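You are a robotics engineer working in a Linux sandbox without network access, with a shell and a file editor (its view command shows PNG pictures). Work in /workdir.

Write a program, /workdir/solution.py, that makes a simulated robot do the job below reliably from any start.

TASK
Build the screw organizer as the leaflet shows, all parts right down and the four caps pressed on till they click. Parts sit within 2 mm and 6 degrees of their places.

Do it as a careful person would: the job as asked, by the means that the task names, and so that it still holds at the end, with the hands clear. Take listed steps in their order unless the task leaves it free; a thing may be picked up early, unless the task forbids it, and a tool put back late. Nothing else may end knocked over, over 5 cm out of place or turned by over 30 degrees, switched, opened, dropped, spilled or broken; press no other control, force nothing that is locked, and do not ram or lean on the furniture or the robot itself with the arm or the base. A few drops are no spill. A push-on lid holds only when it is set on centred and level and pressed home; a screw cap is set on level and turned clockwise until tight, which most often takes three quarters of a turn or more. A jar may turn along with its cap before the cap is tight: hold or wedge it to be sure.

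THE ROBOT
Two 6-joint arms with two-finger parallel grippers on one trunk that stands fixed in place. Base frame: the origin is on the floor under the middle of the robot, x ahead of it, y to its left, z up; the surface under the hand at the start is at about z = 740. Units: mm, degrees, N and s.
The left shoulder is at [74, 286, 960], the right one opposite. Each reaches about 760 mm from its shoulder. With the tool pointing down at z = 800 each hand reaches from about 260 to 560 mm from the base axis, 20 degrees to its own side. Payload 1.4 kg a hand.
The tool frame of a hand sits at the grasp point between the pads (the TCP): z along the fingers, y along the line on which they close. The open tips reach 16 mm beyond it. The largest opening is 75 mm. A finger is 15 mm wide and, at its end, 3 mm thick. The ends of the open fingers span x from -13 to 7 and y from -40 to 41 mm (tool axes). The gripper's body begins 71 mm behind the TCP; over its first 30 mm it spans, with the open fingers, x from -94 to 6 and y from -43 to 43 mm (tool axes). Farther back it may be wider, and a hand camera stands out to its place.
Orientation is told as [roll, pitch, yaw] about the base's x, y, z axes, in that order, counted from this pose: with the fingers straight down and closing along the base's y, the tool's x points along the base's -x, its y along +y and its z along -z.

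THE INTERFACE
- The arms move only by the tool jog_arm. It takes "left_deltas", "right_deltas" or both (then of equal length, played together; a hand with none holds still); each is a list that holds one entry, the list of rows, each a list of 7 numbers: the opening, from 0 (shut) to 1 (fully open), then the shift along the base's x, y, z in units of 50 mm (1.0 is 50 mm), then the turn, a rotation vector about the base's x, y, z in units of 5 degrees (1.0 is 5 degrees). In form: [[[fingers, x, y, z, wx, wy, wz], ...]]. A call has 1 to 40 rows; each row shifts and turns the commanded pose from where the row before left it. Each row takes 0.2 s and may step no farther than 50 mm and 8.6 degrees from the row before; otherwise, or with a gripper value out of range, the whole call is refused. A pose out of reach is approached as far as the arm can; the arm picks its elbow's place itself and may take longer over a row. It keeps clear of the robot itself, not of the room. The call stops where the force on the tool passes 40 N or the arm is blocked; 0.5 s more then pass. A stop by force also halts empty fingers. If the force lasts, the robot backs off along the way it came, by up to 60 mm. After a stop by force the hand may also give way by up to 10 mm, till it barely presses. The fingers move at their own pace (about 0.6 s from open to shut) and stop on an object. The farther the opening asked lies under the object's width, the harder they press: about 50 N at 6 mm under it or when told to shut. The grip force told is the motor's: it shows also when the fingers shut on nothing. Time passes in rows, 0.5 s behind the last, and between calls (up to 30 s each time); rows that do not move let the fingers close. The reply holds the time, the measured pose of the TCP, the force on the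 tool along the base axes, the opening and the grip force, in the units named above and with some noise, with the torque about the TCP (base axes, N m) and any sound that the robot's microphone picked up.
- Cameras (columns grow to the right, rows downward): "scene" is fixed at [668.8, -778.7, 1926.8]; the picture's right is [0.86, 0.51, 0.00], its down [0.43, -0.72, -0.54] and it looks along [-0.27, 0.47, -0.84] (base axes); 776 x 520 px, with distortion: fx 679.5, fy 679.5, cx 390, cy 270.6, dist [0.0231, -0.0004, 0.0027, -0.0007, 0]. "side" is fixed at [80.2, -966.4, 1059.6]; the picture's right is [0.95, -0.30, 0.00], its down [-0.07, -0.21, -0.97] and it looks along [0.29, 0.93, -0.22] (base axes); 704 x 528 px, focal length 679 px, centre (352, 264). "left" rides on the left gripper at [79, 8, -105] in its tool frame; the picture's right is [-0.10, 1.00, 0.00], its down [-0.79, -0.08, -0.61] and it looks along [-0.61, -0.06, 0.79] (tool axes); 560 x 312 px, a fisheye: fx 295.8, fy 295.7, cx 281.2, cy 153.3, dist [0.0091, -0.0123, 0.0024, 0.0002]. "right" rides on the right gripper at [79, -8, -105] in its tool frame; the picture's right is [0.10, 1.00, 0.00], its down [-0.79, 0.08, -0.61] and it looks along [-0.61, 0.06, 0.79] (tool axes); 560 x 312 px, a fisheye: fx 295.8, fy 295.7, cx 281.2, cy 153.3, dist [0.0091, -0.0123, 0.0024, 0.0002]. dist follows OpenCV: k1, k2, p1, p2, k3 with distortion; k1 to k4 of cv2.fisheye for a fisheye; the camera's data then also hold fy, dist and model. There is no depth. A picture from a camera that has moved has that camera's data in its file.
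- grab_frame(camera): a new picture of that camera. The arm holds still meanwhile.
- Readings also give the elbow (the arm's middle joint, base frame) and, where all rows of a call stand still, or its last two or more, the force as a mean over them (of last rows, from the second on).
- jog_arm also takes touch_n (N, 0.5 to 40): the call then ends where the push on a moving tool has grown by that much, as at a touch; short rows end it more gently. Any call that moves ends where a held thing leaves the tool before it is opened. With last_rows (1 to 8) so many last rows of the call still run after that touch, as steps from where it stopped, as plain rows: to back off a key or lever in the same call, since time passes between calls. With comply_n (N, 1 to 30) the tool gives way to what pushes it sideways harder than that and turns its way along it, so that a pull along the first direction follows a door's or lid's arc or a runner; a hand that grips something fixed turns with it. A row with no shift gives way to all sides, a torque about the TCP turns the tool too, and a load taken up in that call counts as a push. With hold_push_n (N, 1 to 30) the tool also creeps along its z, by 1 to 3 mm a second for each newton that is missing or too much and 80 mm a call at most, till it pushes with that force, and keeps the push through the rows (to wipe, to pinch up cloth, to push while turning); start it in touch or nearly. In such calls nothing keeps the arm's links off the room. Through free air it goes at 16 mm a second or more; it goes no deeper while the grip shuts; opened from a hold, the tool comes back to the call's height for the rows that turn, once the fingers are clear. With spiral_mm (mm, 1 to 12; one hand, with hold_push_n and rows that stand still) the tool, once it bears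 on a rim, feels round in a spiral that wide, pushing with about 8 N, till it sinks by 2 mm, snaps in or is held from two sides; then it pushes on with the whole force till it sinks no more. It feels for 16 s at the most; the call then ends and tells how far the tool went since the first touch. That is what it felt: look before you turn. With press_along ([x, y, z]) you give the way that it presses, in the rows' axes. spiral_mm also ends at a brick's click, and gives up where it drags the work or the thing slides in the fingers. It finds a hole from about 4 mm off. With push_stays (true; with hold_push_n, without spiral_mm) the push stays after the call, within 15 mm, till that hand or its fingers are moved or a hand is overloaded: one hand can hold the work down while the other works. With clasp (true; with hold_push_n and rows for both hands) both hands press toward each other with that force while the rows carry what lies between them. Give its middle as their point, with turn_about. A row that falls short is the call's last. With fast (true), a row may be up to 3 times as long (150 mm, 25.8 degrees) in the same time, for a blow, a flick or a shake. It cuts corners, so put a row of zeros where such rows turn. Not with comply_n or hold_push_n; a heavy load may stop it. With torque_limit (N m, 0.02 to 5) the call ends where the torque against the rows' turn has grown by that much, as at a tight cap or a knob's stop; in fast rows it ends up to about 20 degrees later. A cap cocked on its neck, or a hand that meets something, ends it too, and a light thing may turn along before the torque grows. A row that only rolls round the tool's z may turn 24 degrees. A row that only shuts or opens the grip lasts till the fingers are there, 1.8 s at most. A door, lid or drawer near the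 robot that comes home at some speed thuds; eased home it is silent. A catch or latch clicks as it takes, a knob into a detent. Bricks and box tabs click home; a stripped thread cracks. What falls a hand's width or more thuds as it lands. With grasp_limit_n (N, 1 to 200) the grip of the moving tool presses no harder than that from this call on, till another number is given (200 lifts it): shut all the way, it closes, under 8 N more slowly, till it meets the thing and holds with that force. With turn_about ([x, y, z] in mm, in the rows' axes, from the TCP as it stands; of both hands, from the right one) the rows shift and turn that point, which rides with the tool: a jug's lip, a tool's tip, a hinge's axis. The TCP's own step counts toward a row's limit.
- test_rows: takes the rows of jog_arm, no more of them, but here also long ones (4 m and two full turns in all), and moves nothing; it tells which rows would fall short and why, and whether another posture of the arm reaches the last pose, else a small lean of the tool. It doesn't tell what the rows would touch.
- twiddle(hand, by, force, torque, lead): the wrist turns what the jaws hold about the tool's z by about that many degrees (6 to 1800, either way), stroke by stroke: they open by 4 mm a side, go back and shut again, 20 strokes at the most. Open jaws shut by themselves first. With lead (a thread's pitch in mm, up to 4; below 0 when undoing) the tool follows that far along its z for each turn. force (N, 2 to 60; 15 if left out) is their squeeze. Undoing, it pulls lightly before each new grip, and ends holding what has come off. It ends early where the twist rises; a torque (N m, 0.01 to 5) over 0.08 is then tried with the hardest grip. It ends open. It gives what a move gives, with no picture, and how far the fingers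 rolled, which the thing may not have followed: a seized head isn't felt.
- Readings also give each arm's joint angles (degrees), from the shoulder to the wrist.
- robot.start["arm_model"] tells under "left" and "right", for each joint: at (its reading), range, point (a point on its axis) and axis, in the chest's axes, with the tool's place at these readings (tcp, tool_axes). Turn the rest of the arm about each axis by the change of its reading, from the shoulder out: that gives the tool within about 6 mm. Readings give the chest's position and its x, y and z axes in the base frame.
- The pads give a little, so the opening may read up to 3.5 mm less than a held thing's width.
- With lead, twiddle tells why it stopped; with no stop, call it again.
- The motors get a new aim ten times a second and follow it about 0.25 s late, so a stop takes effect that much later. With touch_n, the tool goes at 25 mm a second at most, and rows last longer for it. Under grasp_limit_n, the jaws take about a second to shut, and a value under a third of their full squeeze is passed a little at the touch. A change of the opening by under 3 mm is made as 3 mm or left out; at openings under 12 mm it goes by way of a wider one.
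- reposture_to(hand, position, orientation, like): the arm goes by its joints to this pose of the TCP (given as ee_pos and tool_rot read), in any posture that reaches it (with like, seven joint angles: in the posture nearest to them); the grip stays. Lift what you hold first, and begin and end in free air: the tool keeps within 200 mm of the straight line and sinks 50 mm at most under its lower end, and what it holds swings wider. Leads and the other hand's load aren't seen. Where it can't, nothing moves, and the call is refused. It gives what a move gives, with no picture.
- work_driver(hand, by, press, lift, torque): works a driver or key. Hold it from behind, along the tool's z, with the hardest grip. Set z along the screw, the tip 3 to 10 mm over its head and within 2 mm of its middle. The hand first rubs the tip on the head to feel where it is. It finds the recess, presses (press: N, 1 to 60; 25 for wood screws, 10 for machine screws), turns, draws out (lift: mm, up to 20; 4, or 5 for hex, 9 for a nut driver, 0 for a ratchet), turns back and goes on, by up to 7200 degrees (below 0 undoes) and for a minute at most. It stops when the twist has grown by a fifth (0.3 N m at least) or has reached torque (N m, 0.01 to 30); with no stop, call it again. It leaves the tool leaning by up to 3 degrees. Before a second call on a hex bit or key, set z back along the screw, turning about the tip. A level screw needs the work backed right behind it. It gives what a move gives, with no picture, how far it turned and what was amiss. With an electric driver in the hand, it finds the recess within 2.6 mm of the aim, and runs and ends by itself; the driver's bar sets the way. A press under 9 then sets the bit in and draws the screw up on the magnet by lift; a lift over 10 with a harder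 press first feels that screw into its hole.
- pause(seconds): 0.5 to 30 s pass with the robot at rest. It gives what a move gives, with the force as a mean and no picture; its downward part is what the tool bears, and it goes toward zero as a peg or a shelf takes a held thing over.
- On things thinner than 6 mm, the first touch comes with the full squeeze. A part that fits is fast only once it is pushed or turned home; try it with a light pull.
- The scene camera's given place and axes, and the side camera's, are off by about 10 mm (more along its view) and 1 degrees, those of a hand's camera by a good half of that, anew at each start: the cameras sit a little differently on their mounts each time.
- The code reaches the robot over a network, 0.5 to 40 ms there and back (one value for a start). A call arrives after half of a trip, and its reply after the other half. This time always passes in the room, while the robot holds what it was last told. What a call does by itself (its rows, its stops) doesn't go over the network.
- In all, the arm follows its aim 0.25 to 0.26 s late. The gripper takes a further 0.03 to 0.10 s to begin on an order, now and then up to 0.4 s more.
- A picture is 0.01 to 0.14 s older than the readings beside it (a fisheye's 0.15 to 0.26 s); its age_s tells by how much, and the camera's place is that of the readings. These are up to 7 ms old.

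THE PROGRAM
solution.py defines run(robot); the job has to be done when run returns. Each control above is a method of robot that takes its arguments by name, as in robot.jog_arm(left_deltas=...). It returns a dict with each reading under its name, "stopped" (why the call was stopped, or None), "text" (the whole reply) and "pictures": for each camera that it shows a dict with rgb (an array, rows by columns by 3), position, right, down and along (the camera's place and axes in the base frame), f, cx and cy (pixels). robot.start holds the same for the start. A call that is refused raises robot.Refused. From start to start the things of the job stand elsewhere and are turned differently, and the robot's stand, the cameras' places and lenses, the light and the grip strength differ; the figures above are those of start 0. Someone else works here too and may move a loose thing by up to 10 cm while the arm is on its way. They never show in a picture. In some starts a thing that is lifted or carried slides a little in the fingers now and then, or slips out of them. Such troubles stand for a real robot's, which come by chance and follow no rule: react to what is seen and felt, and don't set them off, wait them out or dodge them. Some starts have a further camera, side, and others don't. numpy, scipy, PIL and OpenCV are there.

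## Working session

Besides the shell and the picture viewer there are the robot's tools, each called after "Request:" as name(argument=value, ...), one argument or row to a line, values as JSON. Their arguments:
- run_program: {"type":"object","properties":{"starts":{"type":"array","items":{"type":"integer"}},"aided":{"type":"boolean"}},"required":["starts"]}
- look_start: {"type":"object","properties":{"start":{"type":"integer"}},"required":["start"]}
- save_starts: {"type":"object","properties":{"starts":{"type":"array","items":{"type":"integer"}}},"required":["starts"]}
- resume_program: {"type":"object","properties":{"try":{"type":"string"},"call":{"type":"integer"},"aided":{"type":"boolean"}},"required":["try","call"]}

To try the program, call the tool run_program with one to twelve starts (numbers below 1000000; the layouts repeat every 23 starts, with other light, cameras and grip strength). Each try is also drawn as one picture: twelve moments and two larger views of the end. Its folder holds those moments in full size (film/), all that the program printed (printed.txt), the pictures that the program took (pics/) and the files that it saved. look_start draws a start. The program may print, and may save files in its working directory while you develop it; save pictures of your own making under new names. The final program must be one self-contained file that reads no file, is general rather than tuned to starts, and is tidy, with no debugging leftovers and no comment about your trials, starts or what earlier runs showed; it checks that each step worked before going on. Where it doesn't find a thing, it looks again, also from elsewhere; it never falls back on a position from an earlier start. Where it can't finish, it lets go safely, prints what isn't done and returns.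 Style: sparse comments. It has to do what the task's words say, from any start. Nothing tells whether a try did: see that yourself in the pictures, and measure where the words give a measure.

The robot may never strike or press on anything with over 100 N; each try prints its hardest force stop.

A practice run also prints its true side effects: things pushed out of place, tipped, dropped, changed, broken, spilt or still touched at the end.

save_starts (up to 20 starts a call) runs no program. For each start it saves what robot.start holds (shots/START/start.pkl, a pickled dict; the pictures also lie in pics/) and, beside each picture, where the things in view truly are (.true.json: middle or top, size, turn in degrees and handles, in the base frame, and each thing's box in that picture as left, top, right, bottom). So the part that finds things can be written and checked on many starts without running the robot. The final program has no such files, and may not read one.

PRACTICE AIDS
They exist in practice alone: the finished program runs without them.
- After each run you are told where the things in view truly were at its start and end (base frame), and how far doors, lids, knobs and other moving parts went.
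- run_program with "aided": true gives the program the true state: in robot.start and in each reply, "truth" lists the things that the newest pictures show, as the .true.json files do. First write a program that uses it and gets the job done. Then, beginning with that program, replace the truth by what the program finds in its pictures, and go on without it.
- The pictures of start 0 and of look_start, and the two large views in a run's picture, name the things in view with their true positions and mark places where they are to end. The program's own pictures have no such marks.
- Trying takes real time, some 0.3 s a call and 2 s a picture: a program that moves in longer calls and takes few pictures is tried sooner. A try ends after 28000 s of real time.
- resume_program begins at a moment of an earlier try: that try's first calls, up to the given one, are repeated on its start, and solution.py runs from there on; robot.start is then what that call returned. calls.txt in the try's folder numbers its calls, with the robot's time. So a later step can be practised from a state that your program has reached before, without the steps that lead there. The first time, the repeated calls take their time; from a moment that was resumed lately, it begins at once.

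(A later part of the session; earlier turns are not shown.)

```bash
cd /workdir; cat src/h_plan.py
```

```text
# ---------------------------------------------------------------- choosing grasps

NEVER = 1000.0
SPREAD, TIP = 16, 16
HANDOVER_COST, EARLY, RACK_LEAN = 7, 42, 8

Hold = collections.namedtuple('Hold', 'arm G width')
Start = collections.namedtuple('Start', 'arm G widths cost poses onward')


def opened(width, lean=0):
    return np.minimum(width + SPREAD + 1.6 * abs(lean), FULL_OPEN)


def leaned(kind, T, degrees):
    """A part's pose as the pads may set it askew: a standing panel leans over its lower edge, a lying post swings round."""
    if kind is POST:
        return nudge(T, np.r_[0, 0, 0, degrees * DEG * Z])
    foot = shift(Z, kind.solid.low[2] * np.sign(T[2, 2]))
    return T @ foot @ turn(X, degrees) @ inv(foot)


def hand_costs(arm, tools, widths, openings, room, lift):
    """What it costs an arm to come to each tool pose from above, to shut on a width and to leave by a lift.

    Where that can't be done, the cost is NEVER and the more the farther it is from possible.
    """
    cost = np.full(len(tools), 2 * NEVER)
    i = np.flatnonzero((abs(tools[:, 2, 1]) < 0.42) & (tools[:, 2, 2] < 0.05) & (tools[:, 2, 3] > 5))
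    if not len(i):
        return cost
    q, raised = arm.model.rough(tools[i]), arm.model.rough(shift(Z, lift) @ tools[i], LEAST_BEND)
    free = np.minimum(arm.chain.room(q), arm.chain.room(raised))
    usable = np.flatnonzero((free > 2) & (abs(q - raised).max(1) < 60 * DEG))
    for k in batches(usable, 150):
        T = tools[i[k]]
        fingers, hand, limbs = arm.points(q[k], openings[i[k]])
        fingers = np.concatenate([fingers, move(T, finger_points(widths[i[k]]))], 1)
        tight, loose = room.above(fingers, 2), room.above(fingers, 5)
        body = np.min([room.above(hand, 5), room.above(limbs, 18) - 10, move(inv(arm.model.stand), hand)[..., 0].min(1) - SHOULDER_X], 0)
        drawn_in = norm(arm.model.tool(raised[k])[:, :3, 3] - lift * Z - T[:, :3, 3])
        stretch = (np.maximum(45 - (q[k, 2] - KINK) / DEG, 0) / 13) ** 2 + 0.3 * np.maximum(drawn_in - 2, 0)
        price = (8 / free[k] + stretch + 1.5 * np.exp(-np.maximum(tight, 0) / 2) + 0.6 * np.exp(-np.maximum(loose, 0) / 3)
                 + 2 * np.exp(-np.maximum(body, 0) / 5) + np.exp(-np.maximum(room.above(hand, 18), 0) / 10)
                 + 0.8 * (1 + T[:, 2, 2]) + 12 * T[:, 2, 1] ** 2)
        lack = np.maximum(0.5 - tight, 3 - body)
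        cost[i[k]] = np.where(lack < 0, price, NEVER + lack)
    return cost


class Reach:
    """What each grasp costs one arm with the part at T, or in whichever stance suits that grasp best.

    A stance is a height and a lean, for parts that the arm does not get to otherwise.
    """

    def __init__(self, arm, kind, T, room, top, stances, G, widths):
        costs, poses, least, widths = [], [], 2 * NEVER, np.tile(widths, len(kind.twins))
        for height, lean in stances:
            extra = 0.5 * abs(lean) + 2.5 * max(abs(lean) - RACK_LEAN, 0) * (kind is not POST) + 3 * (height > 0)
            poses.append(leaned(kind, shift(Z, height) @ T, lean) @ kind.twins)
            costs.append(np.full((len(kind.twins), len(G)), 2 * NEVER))
            if extra < least - 0.5:
                costs[-1].flat = extra + hand_costs(arm, products(poses[-1], G), widths, opened(widths, lean), room, top - height)
                least = min(least, costs[-1].min() + 1)
        best = np.concatenate(costs).argmin(0)
        self.cost, self.poses = np.concatenate(costs).min(0), np.concatenate(poses)[best]
        self.stances, self.twins = np.array(stances)[best // len(kind.twins)], kind.twins[best % len(kind.twins)]


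def leans(height, *degrees):
    return [(height, s * d) for d in degrees for s in SIGNS[not d:]]


def hand_points(width, step):
    """Points on a hand whose fingers are anywhere between holding a width and letting it go."""
    return np.vstack([FINGER[s].skin(step) + s * w / 2 * Y for s in SIGNS for w in (width, opened(width))]
                     + [PALM.skin(3 * step)])


def room_for_both(A, a_widths, B, b_widths):
    """Millimetres between two hands that hold one part by the grasps A and B, as either comes and goes."""
    gaps, offsets = np.full(len(A), 12.0), inv(A) @ B
    for a, b in set(zip(a_widths, b_widths)):
        tree, i = cKDTree(hand_points(a, 2.5)), np.flatnonzero((a_widths == a) & (b_widths == b))
        for step, own, other in [(16, 0, 0), (5, 0, 0)] + [(7, *pair) for d in (12, 28) for pair in ((0, d), (d, 0))]:
            i, points = i[gaps[i] > 2], hand_points(b, step)
            for k in batches(i, 100):
                moved = move(shift(Z, own) @ offsets[k] @ shift(Z, -other), points)
                gaps[k] = np.minimum(gaps[k], tree.query(moved, distance_upper_bound=12)[0].min(1))
    return gaps


class Planner:
    """Which part goes to which site, by which hands and grasps."""

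    def __init__(self, scene, mover):
        self.scene, self.mover = scene, mover

    @staticmethod
    def pick(arm, part, room, *grasps):
        stances = leans(0, 0)
        if part.kind.stock and abs(part.T[2, 2]) > 0.8:
            stances += leans(0, 2, 4, 6, RACK_LEAN, 11, 14)
        elif part.kind is POST and abs(part.T[2, 2]) < 0.3:
            stances += leans(0, 8, 16, 24, 32, 40)
        return Reach(arm, part.kind, part.T, room, 20, stances, *(grasps or part.kind.grasps[:2]))

    def picks(self, part, room):
        return {arm: self.pick(arm, part, room) for arm in self.scene.arms}

    def enrich(self, part):
        """Breeds new grasps from the best of the usual ones, for a part that those hardly get to."""
        kind, room = part.kind, self.mover.room(part)
        if kind.stock and abs(part.T[2, 2]) > 0.95 or cheapest(self.picks(part, room)) < 2.5:
            return
        for arm in self.scene.arms:
            G, widths, weak = kind.grasps
            cost = self.pick(arm, part, room, G, widths).cost + weak
            for step in (8, 6, 5, 4, 3, 2, 1.5, 1):
                k = np.argsort(cost)[:30]
                if cost[k[0]] > 1.5 * NEVER:
                    break
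                noise = RANDOM.normal(size=(16 * len(k), 3)) * np.repeat([0] + [step] * 15, len(k))[:, None]
                k = np.tile(k, 16)
                G, widths, weak = brood = kind.graded(G[k] @ pose(noise * [1, 0, 1], noise * Y * DEG), widths[k])
                cost = self.pick(arm, part, room, G, widths).cost + weak
                k = RANDOM.permutation(np.flatnonzero(cost < min(cost.min() + 2, NEVER)))[:20]
                kind.grasps = [np.concatenate([old, new[k]]) for old, new in zip(kind.grasps, brood)]

    @staticmethod
    def place(arm, kind, site, room, *grasps):
        stances = leans(0, 0, 2, 4)[:3 if kind is LONG_DIVIDER else 5 if kind.stock else 1]
        if kind in WALLS and on_base(site):
            stances += leans(EARLY, 0, 3, 5, 7, 9)
        return Reach(arm, kind, site, room, kind.rims_at(site)[0] + 8, stances, *(grasps or kind.grasps[:2]))

    def places(self, kind, site, room):
        return {arm: self.place(arm, kind, site, room) for arm in self.scene.arms}

    @staticmethod
    def _estimate(kind, picks, places):
        weak = kind.grasps[2]
        direct = min((picks[arm].cost + places[arm].cost + weak).min() for arm in picks)
        relayed = min((picks[a].cost + weak).min() + (places[b].cost + weak).min() + HANDOVER_COST * (1 + (a is b))
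                      for a in picks for b in places)
        return min(direct, relayed, 100.0)

    def jobs(self, kind, parts, sites):
        """Pairs of part and site, the one to do first at the front."""
        now, bare = [self.picks(part, self.mover.room(part)) for part in parts], self.mover.room(*parts)
        later = [picks if cheapest(picks) < 6 else self.picks(part, bare) for part, picks in zip(parts, now)]
        places = [self.places(kind, site, bare) for site in sites]
        cost, waiting = (np.array([[self._estimate(kind, a, b) for b in places] for a in picks]) for picks in (later, now))
        cost, blocked, guessed = cost + 0.2 * RANDOM.random(cost.shape), waiting - cost, cost > HANDOVER_COST
        while True:
            pairs = list(zip(*linear_sum_assignment(cost)))
            unsure = [pair for pair in pairs if guessed[pair]]
            if not unsure or cost.size == 1:
                break
            for i, j in unsure:
                cost[i, j], guessed[i, j] = min(self._best_way(kind, starts_of(kind, later[i], places[j]), places[j])[0], 100), False
        pairs.sort(key=lambda p: blocked[p] + 3 * parts[p[0]].fails - 15 * on_base(parts[p[0]].T) - np.sign(sites[p[1]][0, 3]))
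        note('costs', kind.name, cost.round(1).tolist(), np.array(pairs).tolist())
        return [(parts[i], sites[j]) for i, j in pairs]

    def holds(self, part, site):
        """The holds by which a part gets to a site, one after the other, with its pose for the first."""
        kind, room = part.kind, self.mover.room(part)
        places = self.places(kind, site, room)
        if part.held:
            arm, = (arm for arm in self.scene.arms if arm.part is part)
            grasp = inv(squared(arm.grip, arm.planned))[None], np.array([arm.width])
            starts = [Start(arm, *grasp, np.zeros(1), part.T[None],
                            self.place(arm, kind, site, room, *grasp).cost - 5 + 8 * arm.misses)]
        else:
            starts = starts_of(kind, self.picks(part, room), places, 0.5 * part.fails)
        cost, holds, T = self._best_way(kind, starts, places)
        if cost > NEVER / 2:
            raise Trouble(f'no grasp takes the {kind.name} to its place')
        note('holds', kind.name, '%.1f' % cost, [(h.arm.hand, h.G[:3, 3].round().tolist(), h.G[:3, 2].round(2).tolist()) for h in holds])
        return holds, T

    def _best_way(self, kind, starts, places):
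        options = []
        for start in starts:
            k = np.argmin(start.cost + start.onward)
            options.append((start.cost[k] + start.onward[k], [Hold(start.arm, start.G[k], start.widths[k])], start.poses[k]))
        for count, start in itertools.product((2, 3, 4), starts):
            arms = ([start.arm, start.arm.other] * 2)[:count]
            least = start.cost.min() + (places[arms[-1]].cost + kind.grasps[2]).min() + HANDOVER_COST * (count - 1)
            if least < min(min(option[0] for option in options), NEVER / 2):
                options += self._relay(kind, arms, start, places[arms[-1]].cost)
        return min(options, key=lambda option: option[0])

    def _relay(self, kind, arms, start, end_costs, n=2500):
        """A chain of holds by the given arms, grown from random grasps one hand-over at a time."""
        def draw(costs):
            odds = np.exp(-(costs - costs.min()) / 1.5)
            return RANDOM.choice(len(costs), n, p=odds / odds.sum())

        G, widths, weak = kind.grasps
        chain, cost, poses = [(start.G, start.widths)], start.cost, start.poses
        for prices in [weak] * (len(arms) - 2) + [weak + end_costs]:
            i, k = draw(cost), draw(prices)
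            chain, poses = [(grasps[i], sizes[i]) for grasps, sizes in chain], poses[i]
            chain.append((kind.twins[RANDOM.integers(len(kind.twins), size=n)] @ G[k], widths[k]))
            gaps = room_for_both(*chain[-2], *chain[-1])
            cost = cost[i] + prices[k] + HANDOVER_COST + np.where(gaps > 3, 8 / gaps.clip(1), NEVER)
        for i in np.argsort(cost)[:40]:
            holds = [Hold(arm, grasps[i], sizes[i]) for arm, (grasps, sizes) in zip(arms, chain)]
            if cost[i] < NEVER and all(self.meetings(kind, *pair, 1) for pair in zip(holds, holds[1:])):
                return [(cost[i], holds, poses[i])]
        return []

    def meetings(self, kind, giver, taker, count, n=4000):
        """Poses in the air in which one hand can pass a part to the other, the best first."""
        spots = move(inv(self.scene.kit), RANDOM.uniform((300, -130, 870), (500, 130, 1080), (n, 3)))
        T = pose(spots, Rotation.from_quat(RANDOM.normal(size=(n, 4))).as_rotvec())
        ends = [(hold, back) for back in (0, BACK_OFF) for hold in (giver, taker)]
        for hold, back in ends:
            T = T[hold.arm.chain.room(hold.arm.model.rough(T @ hold.G @ shift(Z, -back))) > 5]
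            if not len(T):
                return []
        q = [hold.arm.model.rough(T @ hold.G @ shift(Z, -back)) for hold, back in ends]
        free = np.min([hold.arm.chain.room(angles) for (hold, _), angles in zip(ends, q)], 0)
        cost = 15 / free + T[:, 2, 3] / 150 + sum((T @ hold.G @ hold.arm.model.mount())[:, 2, 2] for hold in (giver, taker))
        found, room = [], self.mover.room()
        for k in np.argsort(cost)[:40]:
            clouds = [hold.arm.points(angles[k], opened(hold.width)) for (hold, _), angles in zip(ends, q)]
            points = np.vstack([np.vstack(cloud) for cloud in clouds] + [move(T[k], kind.solid.skin(8))])
            if (room.above(points, 18) > 20 and move(self.scene.kit, np.vstack([c[1] for c in clouds]))[:, 0].min() > SHOULDER_X + 5
                    and min(distance(clouds[a][2][None], np.vstack(clouds[1 - a]))[0] for a in (0, 1)) > LIMBS_APART
                    and distance(clouds[0][1][None], clouds[1][1])[0] > 20):
                found.append(T[k])
                if len(found) == count:
                    break
        return found

    def poke(self, part, spot, depth):
        """An arm and a tool pose that set the shut fingertips on a spot on top of a part, which may sink by a depth."""
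        ways = unit(grid(*[np.linspace(-0.9, 0.9, 13)] * 2, [-1]))
        tools = products(frame(Y, ways, spot - (TIP - 1) * ways), turn(Z, np.arange(0, 360, 30)))
        across = abs(tools[:, :3, 1] @ part.T[:3, 1]) * bool(part.kind.stock)
        options, shut = [], np.zeros(len(tools))
        for arm in self.scene.arms:
            cost = hand_costs(arm, shift(Z, -depth) @ tools, shut, shut, self.mover.room(part), depth + 20)
            cost += 2 * across + 6 * (1 + tools[:, 2, 2])
            options.append((cost.min(), arm, tools[cost.argmin()]))
        cost, arm, tool = min(options, key=lambda option: option[0])
        if cost > NEVER / 2:
            raise Trouble(f'no finger gets to the top of the {part.kind.name}')
        return arm, tool

    def resting_place(self, arm, n=1500):
        """A tool pose that sets the part in the hand onto a free, low spot."""
        part, room, widths = arm.part, self.mover.room(), np.full(n, arm.width)
        T = turn(Z, RANDOM.uniform(0, 360, n)) @ levelled(part.T, 90)
        T[:, :2, 3] = RANDOM.uniform((-180, -400), (150, 400), (n, 2))
        T[:, 2, 3] -= room.above(move(T, part.solid.skin(8)), 18)
        tools = T @ inv(arm.grip)
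        return tools[np.argmin(hand_costs(arm, tools, widths, opened(widths), room, 20) + T[:, 2, 3] / 2)]

    def stray_cap(self, haul):
        """A cap that lies in the way of hauling the kit, or is within easy reach now, but not once the organizer stands."""
        built = KIT + [Body(kind.solid, site) for kind in ORDER for site in kind.sites]
        for cap in self.scene.loose:
            if cap.kind is CAP and cap.fails < 3 and apart(cap.T, np.array(CAP.stores))[0].min() > 8:
                later = cheapest(self.picks(cap, self.mover.room_of(built)))
                in_the_way = haul and on_table(cap) and -135 - haul < cap.T[0, 3] < 0
                if (later > 6 or in_the_way) and cheapest(self.picks(cap, self.mover.room(cap))) < (20 if in_the_way else min(later - 2, 20)):
                    return cap

    def free_store(self, part):
        """The hole or rack slot that is best to put a part in for later."""
        kind, room, skin = part.kind, self.mover.room(part), part.solid.skin(4)
        upper = skin[skin[:, 2] > kind.solid.low[2] + kind.rims_at(kind.stores[0])[0] - 0.1]
        return min(kind.stores, key=lambda store: cheapest(self.places(kind, store, room))
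                   - NEVER * min(room.above(move(store, upper), 2) + 1, 0))

    def haul_grip(self):
        """An arm and a tool pose with a fingertip in each of the base's grooves."""
        tools, width = frame(np.array([X, -X]), -Z, (GROOVE_Z + TIP) * Z), np.full(2, 2.0 * GROOVE_X)
        options = [(cost, arm, tool) for arm in self.scene.arms
                   for cost, tool in zip(hand_costs(arm, shift(Z, 10) @ tools, width, width, self.mover.room(), 30), tools)]
        return min(options, key=lambda option: option[0])[1:]


def starts_of(kind, picks, places, chance=0):
    """The grasps by which each arm may pick a part, with their costs and those of going on to its site."""
    G, widths, weak = kind.grasps
    return [Start(arm, G, widths, reach.cost + weak + chance * RANDOM.random(len(G)), reach.poses, places[arm].cost)
            for arm, reach in picks.items()]


def cheapest(reaches):
    return min(reach.cost.min() for reach in reaches.values())
```

```bash
cd /workdir; cat src/k_handle.py src/p_main.py
```

```text
# ---------------------------------------------------------------- taking, passing and letting go

GIVE = 4


def upward(tool):
    """The most upward way in the plane of the pads."""
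    return unit(Z - tool[:3, 1] * tool[2, 1])


def squared(grip, planned):
    """A part's pose in the tool frame as the pads allow it: slid and turned between them, but not leaning."""
    return nudge(np.eye(4), gap(grip @ inv(planned), np.eye(4)) * [1, 0, 1, 0, 1, 0]) @ planned


def refit(solid, T, pivot, cov, views, others, tries=1):
    """Fits a part whose doubt is told about a pivot pose, with a wider doubt if the first fit is poor."""
    local, best = inv(pivot) @ T, None
    near = min(norm(T[:3, 3] - view.eye) / view.f[0] for view in views)
    for scale in 9 ** np.arange(tries):
        mm = np.sqrt(scale * (np.diag(cov)[:3].max() + np.diag(cov)[3:].max() * solid.radius ** 2))
        fit = fit_bodies(lambda U: [Body(solid, U @ local)], pivot, cov * scale, views, others, *stages_for(0.7 * mm / near))
        fit.T = fit.T @ local
        if best is None or fit.score > best.score + 0.05 * best.count:
            best = fit
        if best.quality > 0.6:
            break
    return best


class Handler:
    """Picks parts up, passes them from hand to hand and lets them go."""

    def __init__(self, scene, mover):
        self.scene, self.mover = scene, mover

    def sight(self, arm, part, mm, degrees):
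        """Refines a resting part's pose by the hand's own camera."""
        views, lean = self.scene.shoot(arm), 0.6 if levelled(part.T, 5) is not None else degrees
        fit = refit(part.solid, part.T, part.T, spread((mm, mm, 0.5), (lean, lean, degrees)), views, self.scene.bodies(part), 2)
        note('  sight', gap(fit.T, part.T) / np.repeat([1, DEG], 3), 'q %.2f n %d' % (fit.quality, fit.count))
        if fit.quality > 0.45:
            part.T = fit.T
        elif fit.count > 20:
            part.certain = False
            raise Trouble(f'the {part.kind.name} is not where it was')

    def regrip(self, arm, views, mm, degrees):
        """Refines how the part lies between the pads; it may also have swung round between them."""
        part, others = arm.part, self.scene.bodies(arm.part)
        T, cov = arm.tool @ squared(arm.grip, arm.planned), spread((mm, 0.4, mm), (0.5, degrees, 0.5), arm.tool)
        fit = refit(part.solid, T, arm.tool, cov, views, others, 3)
        for angle in (-15, 15, -30, 30) * bool(fit.quality < 0.55):
            swung = refit(part.solid, nudge(T, np.r_[0, 0, 0, arm.tool[:3, 1] * angle * DEG]), arm.tool, 4 * cov, views, others, 2)
            fit = swung if swung.score > fit.score + 10 + 0.1 * fit.count else fit
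        note('  regrip', gap(inv(arm.tool) @ fit.T, arm.grip) / np.repeat([1, DEG], 3), 'q %.2f n %d' % (fit.quality, fit.count), 'grip', gap(inv(arm.tool) @ fit.T, arm.planned) / np.repeat([1, DEG], 3))
        if fit.quality > 0.4 and fit.count > 22:
            arm.grip, part.T = inv(arm.tool) @ fit.T, fit.T

    def close(self, hold, part, seen):
        """Shuts the fingers on a part seen at a pose; the pads square it up."""
        arm, planned = hold.arm, inv(hold.G)
        grip = squared(inv(arm.tool) @ seen, planned)
        arm.set_fingers(0)
        note('  closed', arm.opening, hold.width, gap(grip, planned) / np.repeat([1, DEG], 3))
        if not hold.width - GIVE < arm.opening < hold.width + 2:
            arm.set_fingers(opened(hold.width))
            part.certain = False
            raise Trouble(f'the fingers did not close on the {part.kind.name}')
        arm.part, arm.grip, arm.width, arm.planned, arm.misses, part.held = part, grip, hold.width, planned, 0, True
        arm.take(arm.read)

    def pick(self, hold, part, T):
        """Takes a part by a grasp told for its pose T, which may be a twin of its own or lean a little."""
        arm, before = hold.arm, part.T
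        local, up = inv(part.T) @ T, upward(T @ hold.G)
        arm.asked = opened(hold.width, apart(local, part.kind.twins)[1].min())
        above = inv(part.T) @ self.mover.come(arm, T @ hold.G, up, 30)
        self.sight(arm, part, 2, 3)
        if norm(move(part.T, part.solid.corners) - move(before, part.solid.corners)).max() > 9:
            raise Trouble(f'the {part.kind.name} has shifted')
        part.certain = False
        if apart(arm.tool, part.T @ above)[0] > 4:
            arm.line(part.T @ above)
        arm.reach(shift(up, 10) @ part.T @ local @ hold.G, within=3)
        self.sight(arm, part, 0.7, 1.5)
        arm.reach(part.T @ local @ hold.G, 25)
        self.close(hold, part, part.T @ local)
        self.draw_out(arm, up)
        self.regrip(arm, self.scene.shoot(arm), 1, 2)

    def draw_out(self, arm, up):
        """Lifts a part off its place, with a light pull if it sticks."""
        start, goal = arm.tool, self.mover.clear(arm, arm.tool, up, 20)
        for pull in (5, 9, None):
            if arm.line(goal, 60) or gap(arm.tool, start)[:3] @ up > 16:
                return
            note('  STICKS', gap(arm.tool, start)[:3], arm.force)
            if pull:
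                arm.press(pull * up, arm.tool[:3, 3])
        self.open(arm)
        raise Trouble('a part does not come off its place')

    def hand_over(self, giver, taker, meetings):
        a, b, part = giver.arm, taker.arm, giver.arm.part
        b.asked = opened(taker.width)
        self.mover.park(b)
        for T in meetings:
            if self.mover.try_go(a, a.model.solve(T @ giver.G)):
                self.mover.approach(b, part.T @ taker.G @ shift(Z, -BACK_OFF))
                break
        else:
            raise Trouble('no way to a place where the hands can meet')
        fingers = gripper(inv(a.grip), a.opening, FINGER_SEEN)[:2]
        off = np.eye(4)
        for back, mm, degrees in ((18, 2.5, 1.5), (0, 0.8, 0.7)):
            view, = self.scene.shoot(b)
            view.blockers = b.bodies()
            seen = off @ part.T
            fit = refit(part.solid, seen, seen, spread(mm, degrees), [view], [Body(f.solid, seen @ f.T) for f in fingers], 2)
            note('  meet', gap(fit.T, seen) / np.repeat([1, DEG], 3), 'q %.2f n %d' % (fit.quality, fit.count))
            if fit.quality > 0.4:
                off = fit.T @ inv(part.T)
            b.reach(off @ part.T @ taker.G @ shift(Z, -back), 30)
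        self.close(taker, part, off @ part.T)
        self.open(a)
        part.held = True
        a.line(a.tool @ shift(Z, -BACK_OFF))
        self.regrip(b, self.scene.shoot(b), 1, 2)

    def open(self, arm):
        arm.rest()
        arm.part.held, arm.part.certain, arm.part = False, False, None
        arm.set_fingers(opened(arm.width))

    def put_down(self, arm, tool):
        self.mover.come(arm, tool, Z)
        arm.line(tool, 25, False)
        self.open(arm)
        self.mover.leave(arm, Z)

    def haul(self, arm, tool, mm):
        """Draws the whole kit toward the robot, by the ridge between the base's grooves."""
        arm.asked = 2 * GROOVE_X - 3
        self.mover.come(arm, tool, Z, 20)
        self.scene.shoot(arm)
        arm.reach(shift(Z, 9) @ tool, 30)
        arm.line(shift(Z, -1) @ tool, 20, False)
        arm.set_fingers(0)
        note('  haul', gap(arm.tool, tool) / np.repeat([1, DEG], 3), arm.opening)
        arm.drag(shift(X, -mm) @ arm.tool)
        arm.set_fingers(2 * GROOVE_X - 3)
        arm.line(shift(Z, 25) @ arm.tool)

    def bear_down(self, arm, point, forces):
        """Presses harder step by step, until a part clicks or the hand begins to slide off."""
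        start, clicks = move(inv(arm.tool), point), arm.clicks
        for force in forces:
            arm.press(-force * Z, move(arm.tool, start))
            moved = move(arm.tool, start) - point
            note(' BEAR', force, moved, arm.force, arm.clicks > clicks)
            if arm.clicks > clicks or norm(moved[:2]) > 4 + abs(moved[2]) / 2:
                break
        arm.rest(3)

    def push(self, arm, tool, depth, force):
        """Pushes a part down with the shut fingertips. Gives a picture of it afterwards."""
        arm.asked = 0
        self.mover.come(arm, tool, Z, 20, depth + force)
        self.scene.shoot(arm)
        arm.reach(shift(Z, 5) @ tool, 30)
        arm.line(shift(Z, -depth - 1) @ tool, 25, False)
        self.bear_down(arm, move(arm.tool, TIP * Z), np.linspace(4, force, int(force / 6) + 1))
        self.mover.leave(arm, Z)
        return self.scene.shoot(arm)


# ---------------------------------------------------------------- the job

PATIENCE = 10
HANDY_X, HAUL = 450, 43


class Builder:
    def __init__(self, robot):
        self.scene = Scene(robot)
        self.mover = Mover(self.scene)
        self.looker, self.planner = Looker(self.scene, self.mover), Planner(self.scene, self.mover)
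        self.handler = Handler(self.scene, self.mover)
        self.part = self.site = None
        self.done_before = self.hauls = 0

    def open_sites(self, kind):
        return [site for site in kind.sites if not any(part.site is site for part in self.scene.parts)]

    def carry(self, part, site):
        """Takes a part to a site, through as many hands as it needs. Gives pictures of it as it was let go."""
        for _ in range(7):
            holds, T = self.planner.holds(part, site)
            if not part.held:
                self.handler.pick(holds[0], part, T)
            elif len(holds) > 1:
                self.handler.hand_over(*holds[:2], self.planner.meetings(part.kind, *holds[:2], 6))
            else:
                return Insertion(self.handler, self.planner, holds[0].arm, site).run()
        raise Trouble(f'the {part.kind.name} does not come to lie right in the hand')

    def locate(self, part, views=()):
        """Finds a part that was let go in or over its site. Gives how high its keys stand."""
        kind, site, others, views = part.kind, part.site, self.scene.bodies(part), list(views)
        rise = max(part.T[2, 3] - site[2, 3], 0)
        middle = shift(Z, -rise / 2) @ part.T
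        for look in range(4):
            if look or not views:
                views = views[-2:] + (self.looker.close_up(part, views) or self.scene.shoot(*self.scene.mounts))
            home = refit(part.solid, site, kind.foot(site), kind.slack(site), views, others)
            free = refit(part.solid, middle, middle, spread((0.8, 0.8, 1 + rise / 2), 2), views, others, 2)
            fit = free if free.score > home.score + 0.06 * home.count else home
            note(' LOCATE', 'home', gap(home.T, site) / np.repeat([1, DEG], 3), 'q %.2f n %d s %.0f' % (home.quality, home.count, home.score),
                 'free', gap(free.T, site) / np.repeat([1, DEG], 3), 'q %.2f n %d s %.0f' % (free.quality, free.count, free.score))
            if fit.quality > (0.52 if fit is home else 0.66) and fit.count > 50:
                break
        if kind is POST:
            rival = max((refit(part.solid, T, T, spread(0.7, 1), views, others) for T in look_alikes(kind, fit.T)), key=lambda fit: fit.score)
            note(' RIVAL', apart(rival.T, fit.T), rival.score - fit.score, fit.count)
            fit = rival if rival.score > fit.score + 12 + 0.06 * fit.count else fit
        off = move(fit.T, kind.keys) - move(site, kind.keys)
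        if fit.quality > 0.4:
            part.T = fit.T
        part.certain = fit.quality > 0.4 and norm(off[:, :2]).max() < 6 and fit.T[2, 2] > 0.96
        if not part.certain:
            part.site = None
            raise Trouble(f'the {kind.name} is not in its place')
        return off[:, 2]

    def finish(self, part, views=()):
        """Checks a part that was let go in its site, and pushes it down until it is home."""
        snaps = part.kind is CAP
        for force in {CAP: (22, 28, 32, None), LONG_DIVIDER: (None,)}.get(part.kind, (5, 10, 18, None)):
            if snaps and self.scene.clicks > part.clicks_before:
                note(' FINAL', '[0]')
                part.T, part.home = part.site, True
                return
            rises = self.locate(part, views)
            if rises.max() < (1.5 if force is None else -np.inf if snaps else 1):
                note(' FINAL', gap(part.T, part.site) / np.repeat([1, DEG], 3))
                part.home = True
                return
            if force:
                along = np.clip((rises - rises.mean()) @ part.kind.keys[:, 0] / 8, -40, 40) * bool(part.kind.stock)
                spot = move(part.T, np.array([along, 0, part.solid.high[2]]))
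                views = self.handler.push(*self.planner.poke(part, spot, rises.mean()), rises.mean(), force)
        part.site = None
        raise Trouble(f'the {part.kind.name} does not go down')

    def haul(self, mm):
        self.hauls += 1
        for part in self.scene.loose:
            part.certain &= part.kind is not CAP or apart(part.T, np.array(CAP.stores))[0].min() < 8
        self.handler.haul(*self.planner.haul_grip(), mm)
        self.scene.follow_kit()
        self.take_stock()

    def next_job(self):
        """The part to work on and where it is to go, or None when all are home."""
        scene = self.scene
        unchecked = [part for part in scene.parts if part.site is not None and not part.home]
        if self.part is not None and self.part.held:
            for part in unchecked:
                part.home = self.locate(part).max() < 1.5
            undone = scene.done < self.done_before and self.part.kind.stores
            return self.part, self.planner.free_store(self.part) if undone else self.site
        self.done_before = scene.done
        if unchecked:
            return unchecked[0], unchecked[0].site
        for kind in ORDER:
            sites = self.open_sites(kind)
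            if not sites:
                continue
            mm = min(scene.kit[0, 3] - HANDY_X, HAUL + scene.slid[0, 3])
            mm *= mm > 12 and self.hauls < 3 and kind is LONG_DIVIDER and len(sites) == 2
            cap = kind in (POST, LONG_DIVIDER) and self.planner.stray_cap(mm)
            if cap:
                return cap, self.planner.free_store(cap)
            if mm:
                self.haul(mm)
                return self.next_job()
            loose = [part for part in scene.loose if part.kind is kind]
            if not loose:
                raise Trouble(f'no {kind.name} is found')
            return self.planner.jobs(kind, loose, sites)[0]

    def step(self):
        """Deals with one more part; tells whether there was one."""
        self.scene.follow_kit()
        job = self.next_job()
        if job is None:
            return False
        part, site = self.part, self.site = job
        views = self.carry(part, site) if part.site is None else []
        if on_base(site):
            self.finish(part, views)
        else:
            self.locate(part, views)
            part.site = None
        self.part = None
        return True

    def get_clear(self):
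        """Notes what the hands have lost and raises them off the work."""
        arms = self.scene.arms
        for arm in arms:
            if arm.part is not None:
                with contextlib.suppress(Stopped):
                    arm.rest()
                if arm.opening < arm.width - GIVE:
                    arm.part.held, arm.part.T, arm.part = False, None, None
        if arms[0].part is arms[1].part is not None:
            self.handler.open(arms[0])
        for arm in sorted(arms, key=lambda arm: arm.part is not None):
            if arm.part is None:
                self.mover.separate(arm)
            else:
                arm.part.held = True
            if self.mover.spare(arm, arm.q[None], NOBODY)[0] < 0:
                self.mover.leave(arm, upward(arm.tool))

    def take_stock(self):
        """Finds out where the kit and all loose parts are."""
        scene = self.scene
        if not scene.mounts and not scene.find_kit():
            for arm in scene.arms:
                self.mover.park(arm)
            raise Trouble('the kit is not found')
        self.get_clear()
        scene.follow_kit()
        for part in scene.loose:
            if not part.certain:
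                part.views = []
                self.looker.inspect(part)
        if any(part.T is None for part in scene.parts):
            self.looker.find_missing()
        for part in scene.loose:
            self.planner.enrich(part)

    def blame(self):
        """After a step has failed: the part in work counts it, and loose ones near a hand may have been moved."""
        if self.part is not None:
            self.part.fails += 1
        for part in self.scene.loose:
            if not part.kind.stock and any(apart(arm.tool, part.T)[0] < 90 for arm in self.scene.arms):
                part.certain = False

    def build(self):
        troubles = collections.Counter()
        while max(troubles.values(), default=0) < PATIENCE:
            try:
                self.take_stock()
                while self.step():
                    pass
                return
            except (Trouble, self.scene.robot.Refused) as trouble:
                note('TROUBLE', trouble)
                print('Trying again:', trouble)
                troubles[self.scene.done] += 1
                self.blame()

    def withdraw(self):
        """Sets down what is still held and takes both hands away."""
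        for _ in range(4):
            try:
                self.get_clear()
                for arm in self.scene.arms:
                    if arm.part is not None:
                        self.handler.put_down(arm, self.planner.resting_place(arm))
                for arm in self.scene.arms:
                    self.mover.park(arm)
                return
            except (Trouble, self.scene.robot.Refused) as trouble:
                print('Withdrawing:', trouble)


def run(robot):
    builder = Builder(robot)
    builder.build()
    builder.withdraw()
    left = collections.Counter(part.kind.name for part in builder.scene.parts if not part.home)
    if left:
        print('Not in place:', ', '.join(f'{count} x {name}' for name, count in left.items()))
    else:
        print('The organizer is built.')
```

```bash
cd /workdir; cat src/m_insert.py src/j_look.py; cat dev/haul.py
```

```text
# ---------------------------------------------------------------- setting a part in

HOVER, DIP, WALL_SLOPE = 4, 5, 11


class Insertion:
    """Sets the part that an arm holds into a site, watched by its own camera and the other hand's."""

    def __init__(self, handler, planner, arm, site):
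        self.handler, self.scene, self.mover, self.arm, self.site = handler, handler.scene, handler.mover, arm, site
        self.part, self.kind = arm.part, arm.part.kind
        reach = planner.place(arm, self.kind, site, self.mover.room(), inv(squared(arm.grip, arm.planned))[None], np.array([arm.width]))
        arm.grip, arm.planned = arm.grip @ inv(reach.twins[0]), arm.planned @ inv(reach.twins[0])
        arm.take(arm.read)
        self.release, self.lean = reach.stances[0]
        keys = move(site, self.kind.keys)
        self.mates = [p for key in keys for p in self.scene.parts
                      if p.kind is self.kind.mate and p.site is not None and norm(p.site[:2, 3] - key[:2]) < 40]
        self.near = self.mates or [p for p in self.scene.parts if p.kind is self.kind is LONG_DIVIDER and p.home and on_base(site)]
        self.rims, self.sloped = self.kind.rims_at(site), self.kind in WALLS and on_base(site)
        self.first = norm(move(self.scene.kit, keys) - arm.chain.root).argmin()
        self.cameras, self.grip, self.entered = [arm], arm.grip, np.zeros(len(keys), bool)

    def goal(self, height):
        """The part's pose at a height over the site, in line with its mates; those it has entered it draws upright."""
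        T = shift(Z, height) @ self.site
        if self.mates:
            keys, limit = move(T, self.kind.keys), np.where(self.entered, self.kind.mate.play.max(), 4)[:, None]
            off = np.array([move(mate.T @ inv(mate.site), key) for mate, key in zip(self.mates, keys)]) - keys
            wanted = keys + np.clip(off, -limit, limit)
            swing = np.cross(unit(keys[-1] - keys[0]), unit(wanted[-1] - wanted[0]))
            T = nudge(T, np.r_[(wanted - keys).mean(0) * [1, 1, 0], swing * Z])
        return leaned(self.kind, T, self.lean)

    def crossing(self, rim):
        """The pose at a rim and which keys pass it. A wall goes in by one corner and leans on that post for room."""
        T, keys = self.goal(self.rims[rim]), self.kind.keys
        if not self.sloped:
            return T, np.ones(len(keys), bool)
        k, side = (self.first + rim) % 2, np.sign(keys[self.first, 0])
        slope = turn(Y, side * WALL_SLOPE / norm(keys[1] - keys[0]) / DEG)
        return T @ shift(X, side * (-2, 1)[rim]) @ pose(keys[k]) @ slope @ pose(-keys[k]), np.arange(2) == k

    def tool_for(self, T):
        return T @ inv(self.arm.grip)

    def drift(self):
        """How the keys move for a radian of the shoulder."""
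        arm = self.arm
        return slopes(lambda q: move(arm.model.tool(q) @ arm.grip, self.kind.keys).mean(1), arm.q)[:, 1]

    def hover(self, rim, aside):
        """The tool pose from which the shoulder alone dips the keys through a rim, and the errors against it."""
        arm, keys, way = self.arm, self.kind.keys, self.drift()
        T, passing = self.crossing(rim)
        q = arm.model.solve(self.tool_for(pose(self.site[:3, :2] @ aside) @ T))
        tool = arm.model.tool(q + SHOULDER_JOINT * HOVER / way[2])
        allowed = 0.5 * self.kind.play * np.where(passing, 1, 2.5)[:, None]

        def errors(tools):
            off = move(tools @ arm.grip, keys) - move(tool @ arm.grip, keys)
            level = (off - off[..., 2:] * way / way[2]) @ self.site[:3, :2] / allowed
            return np.concatenate([level.reshape(off.shape[:-2] + (-1,)), off[..., 2] / 2,
                                   gap(tools, tool)[..., 3:] / (1.5 * DEG)], -1)

        return tool, errors

    def offset(self, rim):
        """Where the keys that pass a rim are against it, in the site's axes."""
        T, passing = self.crossing(rim)
        return (move(self.part.T, self.kind.keys) - move(T, self.kind.keys))[passing].mean(0) @ self.site[:3, :3]

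    def height(self):
        return (self.kind.foot(self.part.T) - self.kind.foot(self.site))[2, 3]

    def bundle(self, views):
        arm, mates = self.arm, self.near
        tool = views[0].T @ inv(arm.model.mount())
        self.part.T = tool @ arm.grip
        return Bundle([self.part] + mates, [tool[:3, 3]] + [m.kind.foot(m.site)[:3, 3] for m in mates],
                      [tool @ squared(arm.grip, arm.planned)] + [m.site for m in mates],
                      [spread((0.8, 0.6, 0.8), (0.8, 1, 0.8), tool)] + [m.kind.slack(m.site) for m in mates],
                      views, self.scene.bodies(self.part, *mates))

    def doubt(self, views, rim):
        """How loosely some views would fix the keys against their places, measured by the play."""
        bundle, total = self.bundle(views), []
        cov = bundle.foresee()
        for k, key in enumerate(move(self.part.T, self.kind.keys)):
            K = bundle.change(0, key) - (bundle.change(1 + k, key) if self.mates else 0)
            K = self.site[:3, :3].T @ K[:3] / np.r_[self.kind.play, 1][:, None]
            total.append(np.trace(K @ cov @ K.T))
        return np.sqrt(np.average(total, weights=0.15 + self.crossing(rim)[1]))

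    def post_watcher(self, rim):
        """Brings the other hand's camera to where it adds most to what the own one sees."""
        arm, other, (T, passing) = self.arm, self.arm.other, self.crossing(rim)
        keys = move(T, self.kind.keys)[passing]
        spot, nearest = keys.mean(0), 140 + norm(keys - keys.mean(0)).max()
        poses = [shift(Z, HOVER) @ T] + [self.goal(h) for h in (self.release or -self.kind.press, self.release, self.rims[0] + 40)]
        q = np.vstack([arm.model.rough(self.tool_for(np.array(poses)), LEAST_BEND), arm.q])

        def aim(hand, camera, bodies):
            L = lever(spot, camera[:3, 3])
            hand.lens.T, hand.lens.cov = camera, L @ spread(0.15, 0.1) @ L.T
            hand.lens.blockers = bodies
            return hand.lens

        def cost(q, cameras):
            to = cameras[:, :3, 3] - spot
            return norm(to) / 130 + (unit(to) @ unit(own.eye - spot)) ** 2 + 1.5 * RANDOM.random(len(q))

        own, other.asked = aim(arm, arm.model.tool(q[0]) @ arm.model.mount(), arm.bodies(q[0])), 0
        busy = self.mover.cloud(arm, q)
        bands = [(3, 25), (25, 60)] if self.kind is CAP else [(12, 40), (40, 75)]
        postures, cameras = map(np.concatenate, zip(*(
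            self.mover.vantages(other, spot, (nearest, 420), band, cost, 20, busy) for band in bands)))
        doubts = np.array([self.doubt([own, aim(other, camera, arm.bodies(q[0]) + other.bodies(posture))], rim)
                           for posture, camera in zip(postures, cameras)])
        note('  watcher', np.sort(doubts)[::10], len(doubts), 'own', self.doubt([own], rim).round(2))
        arm.take(arm.read)
        if any(self.mover.try_go(other, postures[k]) for k in np.argsort(doubts)[:6]):
            self.cameras = [arm, other]
        elif len(self.cameras) == 1:
            self.cameras = [arm, *self.scene.mounts]

    def measure(self, afresh=False):
        """Finds the part in the hand and its mates in new pictures; afresh, it may have slid."""
        arm, views = self.arm, self.scene.shoot(*self.cameras)
        if not any(view.placed and view.fisheye for view in views):
            raise Trouble('the kit is not where it was')
        for again in (afresh, True):
            if again:
                self.handler.regrip(arm, views, 1.5, 2.5)
            found, sought = self.bundle(views).fit()
            note('   bundle', found / (sought + 5), gap(inv(arm.tool) @ self.part.T @ inv(arm.planned), np.eye(4)) / np.repeat([1, DEG], 3),
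                 *[gap(m.T, m.site) / np.repeat([1, DEG], 3) for m in self.near])
            if found[0] > 0.45 * (sought[0] + 5):
                arm.grip = inv(arm.tool) @ self.part.T
                break
        else:
            arm.take(arm.read)
            self.give_up('is not seen in the hand')
        if (found < 0.35 * sought - 10).any():
            self.give_up('has a neighbour out of place')
        if norm(move(arm.grip, self.kind.keys) - move(self.grip, self.kind.keys)).max() > 12:
            raise Trouble(f'the {self.kind.name} has slid in the hand')

    def line_up(self, rim, aside):
        for look in range(6):
            tool, errors = self.hover(rim, aside)
            note('  lineup', errors(self.arm.tool))
            if look and abs(errors(self.arm.tool)).max() < 0.9 + 0.35 * look:
                return
            far = apart(tool, self.arm.tool)[0] > 4
            if far:
                self.arm.line(tool, 25)
            if not self.arm.trim(errors, 2 if far else 5) and not far:
                return
            self.measure()
        if abs(errors(self.arm.tool)).max() > 7:
            self.give_up('is held up')

    def pass_rim(self, rim):
        """Dips the keys through a rim. Each miss tells where the gap is not, and so where to try next."""
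        arm, play = self.arm, self.kind.play
        gaps, odds, aside = RANDOM.standard_t(3, (400, 2)) * 0.4, np.ones(400), np.zeros(2)
        for attempt in range(6):
            self.line_up(rim, aside)
            for deeper in (0, 3):
                arm.dip(-(self.offset(rim)[2] + DIP + deeper) / self.drift()[2], False)
                felt = -self.offset(rim)[2]
                self.measure()
                note(' DIP', self.kind.name, rim, attempt, 'felt %.1f seen %.1f' % (felt, -self.offset(rim)[2]), self.offset(rim), aside)
                if self.offset(rim)[2] < -2.2:
                    self.entered |= self.crossing(rim)[1]
                    return
            odds *= np.where((abs(gaps - self.offset(rim)[:2]) < 0.8 * play).all(1), 0.3, 1)
            likely = (abs(gaps[:, None] - gaps) < 0.6 * play).all(2) @ odds
            aside = gaps[likely.argmax()]
            arm.dip((HOVER - self.offset(rim)[2]) / self.drift()[2], True)
            if attempt == 2:
                self.post_watcher(rim)
                self.measure(True)
        self.give_up('does not go in')

    def give_up(self, reason):
        self.arm.misses += 1
        for part in self.near:
            part.home = False
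        raise Trouble(f'the {self.kind.name} {reason}')

    def lower(self, height):
        self.arm.line(self.tool_for(self.goal(height)), 25, False)

    def seat(self):
        """Lowers the part and presses it home, unless the hand has no room to go that far."""
        arm = self.arm
        if self.sloped:
            for _ in range(3):
                self.lower(EARLY)
                self.measure()
                note(' LOWER seen %.1f' % self.height())
                if self.height() < EARLY + 4:
                    break
            else:
                self.give_up('jams between the posts')
        if self.release:
            return
        self.lower(-1.5)
        if self.kind is CAP and self.mates:
            self.handler.bear_down(arm, self.part.T[:3, 3], (6, 13, 19, 24, 28))
            return
        for force in (4, 9, 15):
            if self.height() > 3:
                self.lower(-1.5)
            arm.press(-force * Z, arm.tool[:3, 3])
            felt, f = self.height(), arm.force
            self.measure()
            note(' PRESS', force, 'felt %.1f seen %.1f' % (felt, self.height()), f, False)
            if self.height() < 0.8:
                break
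        arm.rest(3)
        if self.height() > 8:
            self.give_up('jams on its way down')

    def run(self):
        arm, part = self.arm, self.part
        part.clicks_before = self.scene.clicks
        self.mover.come(arm, self.tool_for(self.crossing(0)[0]), Z, 12)
        for rim in range(len(self.rims)):
            if not rim or self.sloped:
                self.post_watcher(rim)
                self.measure(True)
            self.pass_rim(rim)
        self.seat()
        part.site = self.site
        self.handler.open(arm)
        self.mover.leave(arm, upward(arm.tool))
        return self.scene.shoot(*self.cameras)


# ---------------------------------------------------------------- looking round

class Looker:
    """Takes the hand cameras to where they see what is not yet known well enough."""

    SPOTS = grid(np.arange(-190, 191, 31.6), np.arange(-420, 421, 30), [25])

    def __init__(self, scene, mover):
        self.scene, self.mover = scene, mover

    def _clear(self, arm, cameras, points):
        """For each camera pose, how well it shows each point: 0 if out of view or behind the hand."""
        lens = arm.lens
        pixels = grid(*[np.arange(4, n, 8) for n in lens.size[::-1]])[:, ::-1]
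        lens.T = shift(Z, 1000) @ arm.model.mount()
        mask = Hits(gripper(shift(Z, 1000), arm.opening, FINGER_SEEN), lens.eye, lens.rays(pixels)).body < 0
        mask = cv2.erode(np.float32(mask).reshape(-1, len(range(4, lens.size[0], 8))), np.ones((3, 3)))
        pixels = lens.project(points, cameras)
        sharp = np.minimum(300 / norm(points - cameras[:, None, :3, 3]), 1.1) ** 2
        return sample(mask, pixels / 8 - 0.5) * lens.shows(pixels, 15) * sharp

    def _shown(self, arm, cameras):
        shown = self._clear(arm, cameras, self.SPOTS)
        for row, eye in zip(shown, cameras[:, :3, 3]):
            row *= Hits(self.scene.bodies(), eye, unit(self.SPOTS - eye)).depth > norm(self.SPOTS - eye) - 15
        return shown

    def sweep(self, arm, need, count):
        """Pictures that cover the arm's side of the table; need tells how much each spot still wants one."""
        views, own = [], np.clip(self.SPOTS[:, 1] * arm.side / 100 + 0.8, 0.1, 1)
        for _ in range(count):
            want = need * own
            options = [self.mover.vantages(arm, self.SPOTS[k], (230, 400), (40, 90), lambda q, cameras: RANDOM.random(len(q)), 10)
                       for k in RANDOM.choice(len(want), 5, p=want ** 2 / (want @ want))]
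            q, cameras = (np.concatenate(column) for column in zip(*options))
            if not len(q):
                continue
            shown = self._shown(arm, cameras)
            kit = self._clear(arm, cameras, grid((-100, 0, 100), np.arange(-350, 351, 70), [20])).sum(1)
            k = np.argmax(shown @ want * np.minimum(kit / 8, 1) / (4 + norm(q - arm.q)))
            self.mover.go(arm, q[k])
            view, = self.scene.shoot(arm)
            note('sweep', arm.hand, q[k] / DEG, 'err', (arm.q - q[k]) / DEG, 'q %.2f n %d' % (view.fit.quality, view.fit.count), view.placed)
            if view.placed:
                views.append(view)
                need *= 1 - 0.6 * shown[k]
                arm.asked = 0
        return views

    def find_missing(self, count=4):
        """Sweeps the table, most of all beside the kit, until every part is found."""
        scene, views, need = self.scene, [], np.where(abs(self.SPOTS[:, 0]) > 115, 1, 0.6)
        for _ in range(4):
            for arm in scene.arms:
                if arm.part is None:
                    views += self.sweep(arm, need, count)
                    self.mover.park(arm)
            views += scene.shoot(*scene.mounts)
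            for material in (WALNUT, CHERRY, PINE):
                missing = [part for part in scene.parts if part.T is None and part.kind.material == material]
                if missing:
                    search(scene, views, missing, self.mover.room())
            for part in scene.parts:
                if part.T is not None and not part.certain:
                    self.inspect(part)
            if all(part.T is not None for part in scene.parts):
                return
            count = 2

    def close_up(self, part, earlier):
        """A picture of a part from nearby and from a new side, by whichever free hand gets the better one."""
        spot, options = move(part.T, part.solid.centre), []
        points = move(part.T, part.solid.patches(30)[0])
        sides = unit(np.array([view.eye for view in earlier if view.fisheye] + [spot + Z]) - spot)

        def cost(q, cameras):
            to = cameras[:, :3, 3] - spot
            return norm(to) / 120 + 2 * (unit(to) @ sides.T).max(1) ** 3

        for arm in self.scene.arms:
            if arm.part is None:
                q, cameras = self.mover.vantages(arm, spot, (170 + part.solid.radius / 2, 380), (25, 75), cost, 25,
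                                                 self.mover.cloud(arm.other, parked(arm.other)))
                for posture, price, eye in zip(q, cost(q, cameras), cameras[:, :3, 3]):
                    hits = Hits(self.scene.bodies(part), eye, unit(points - eye))
                    options.append((price + 4 * np.mean(hits.depth < norm(points - eye) - 2), arm, posture))
        if not options:
            return []
        _, arm, posture = min(options, key=lambda option: option[0])
        self.mover.go(arm, posture)
        return [view for view in self.scene.shoot(arm) if view.placed]

    def inspect(self, part):
        """Looks closer until it is clear how a part lies; forgets it if it is not there."""
        fresh = []
        for _ in range(4):
            fresh += self.close_up(part, fresh + part.views[:1])
            if not fresh:
                continue
            views, kind = seeing(fresh + part.views, part.kind, part.T), part.kind
            others = self.scene.bodies(*[p for p in self.scene.parts if not (p.certain or p.held) or p is part])
            evidence = Evidence(views, others, kind.material)
            T, _ = climb(lambda poses: evidence.over(kind.solid, poses), guesses(kind, part.T[:3, 3], 8), 4, 12)
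            fit = max((identify(kind, U, views, others, self.mover.room(part)) for U in (part.T, T)), key=lambda fit: fit.score)
            part.settle(fit, views)
            note('inspect', kind.name, fit.T[:3, 3], 'q %.2f n %d lead %.0f' % (fit.quality, fit.count, fit.lead))
            if part.certain:
                return
        if not fresh or fit.quality < (0.4 if part.kind.stock else max(0.6 - 0.07 * part.fails, 0.4)):
            part.T = None
            part.fails += 1
def run(robot):
    robot=Logged(robot); b=Builder(robot); sc=b.scene
    try:
        sc.find_kit(); need=np.ones(len(b.looker.SPOTS))
        sc.parts=[p for p in sc.parts if p.T is not None]
        arm,tool=b.planner.haul_grip()
        b.looker.sweep(arm,need*(norm(b.looker.SPOTS[:,:2])<130),2)
        note('kit at',sc.kit[:3,3])
        b.handler.haul(arm,tool,43); sc.follow_kit(); sc.shoot(arm); note('slid',gap(sc.slid,np.eye(4))/np.repeat([1,DEG],3)); b.mover.park(arm)
    except Exception:
        import traceback; note(traceback.format_exc())
```

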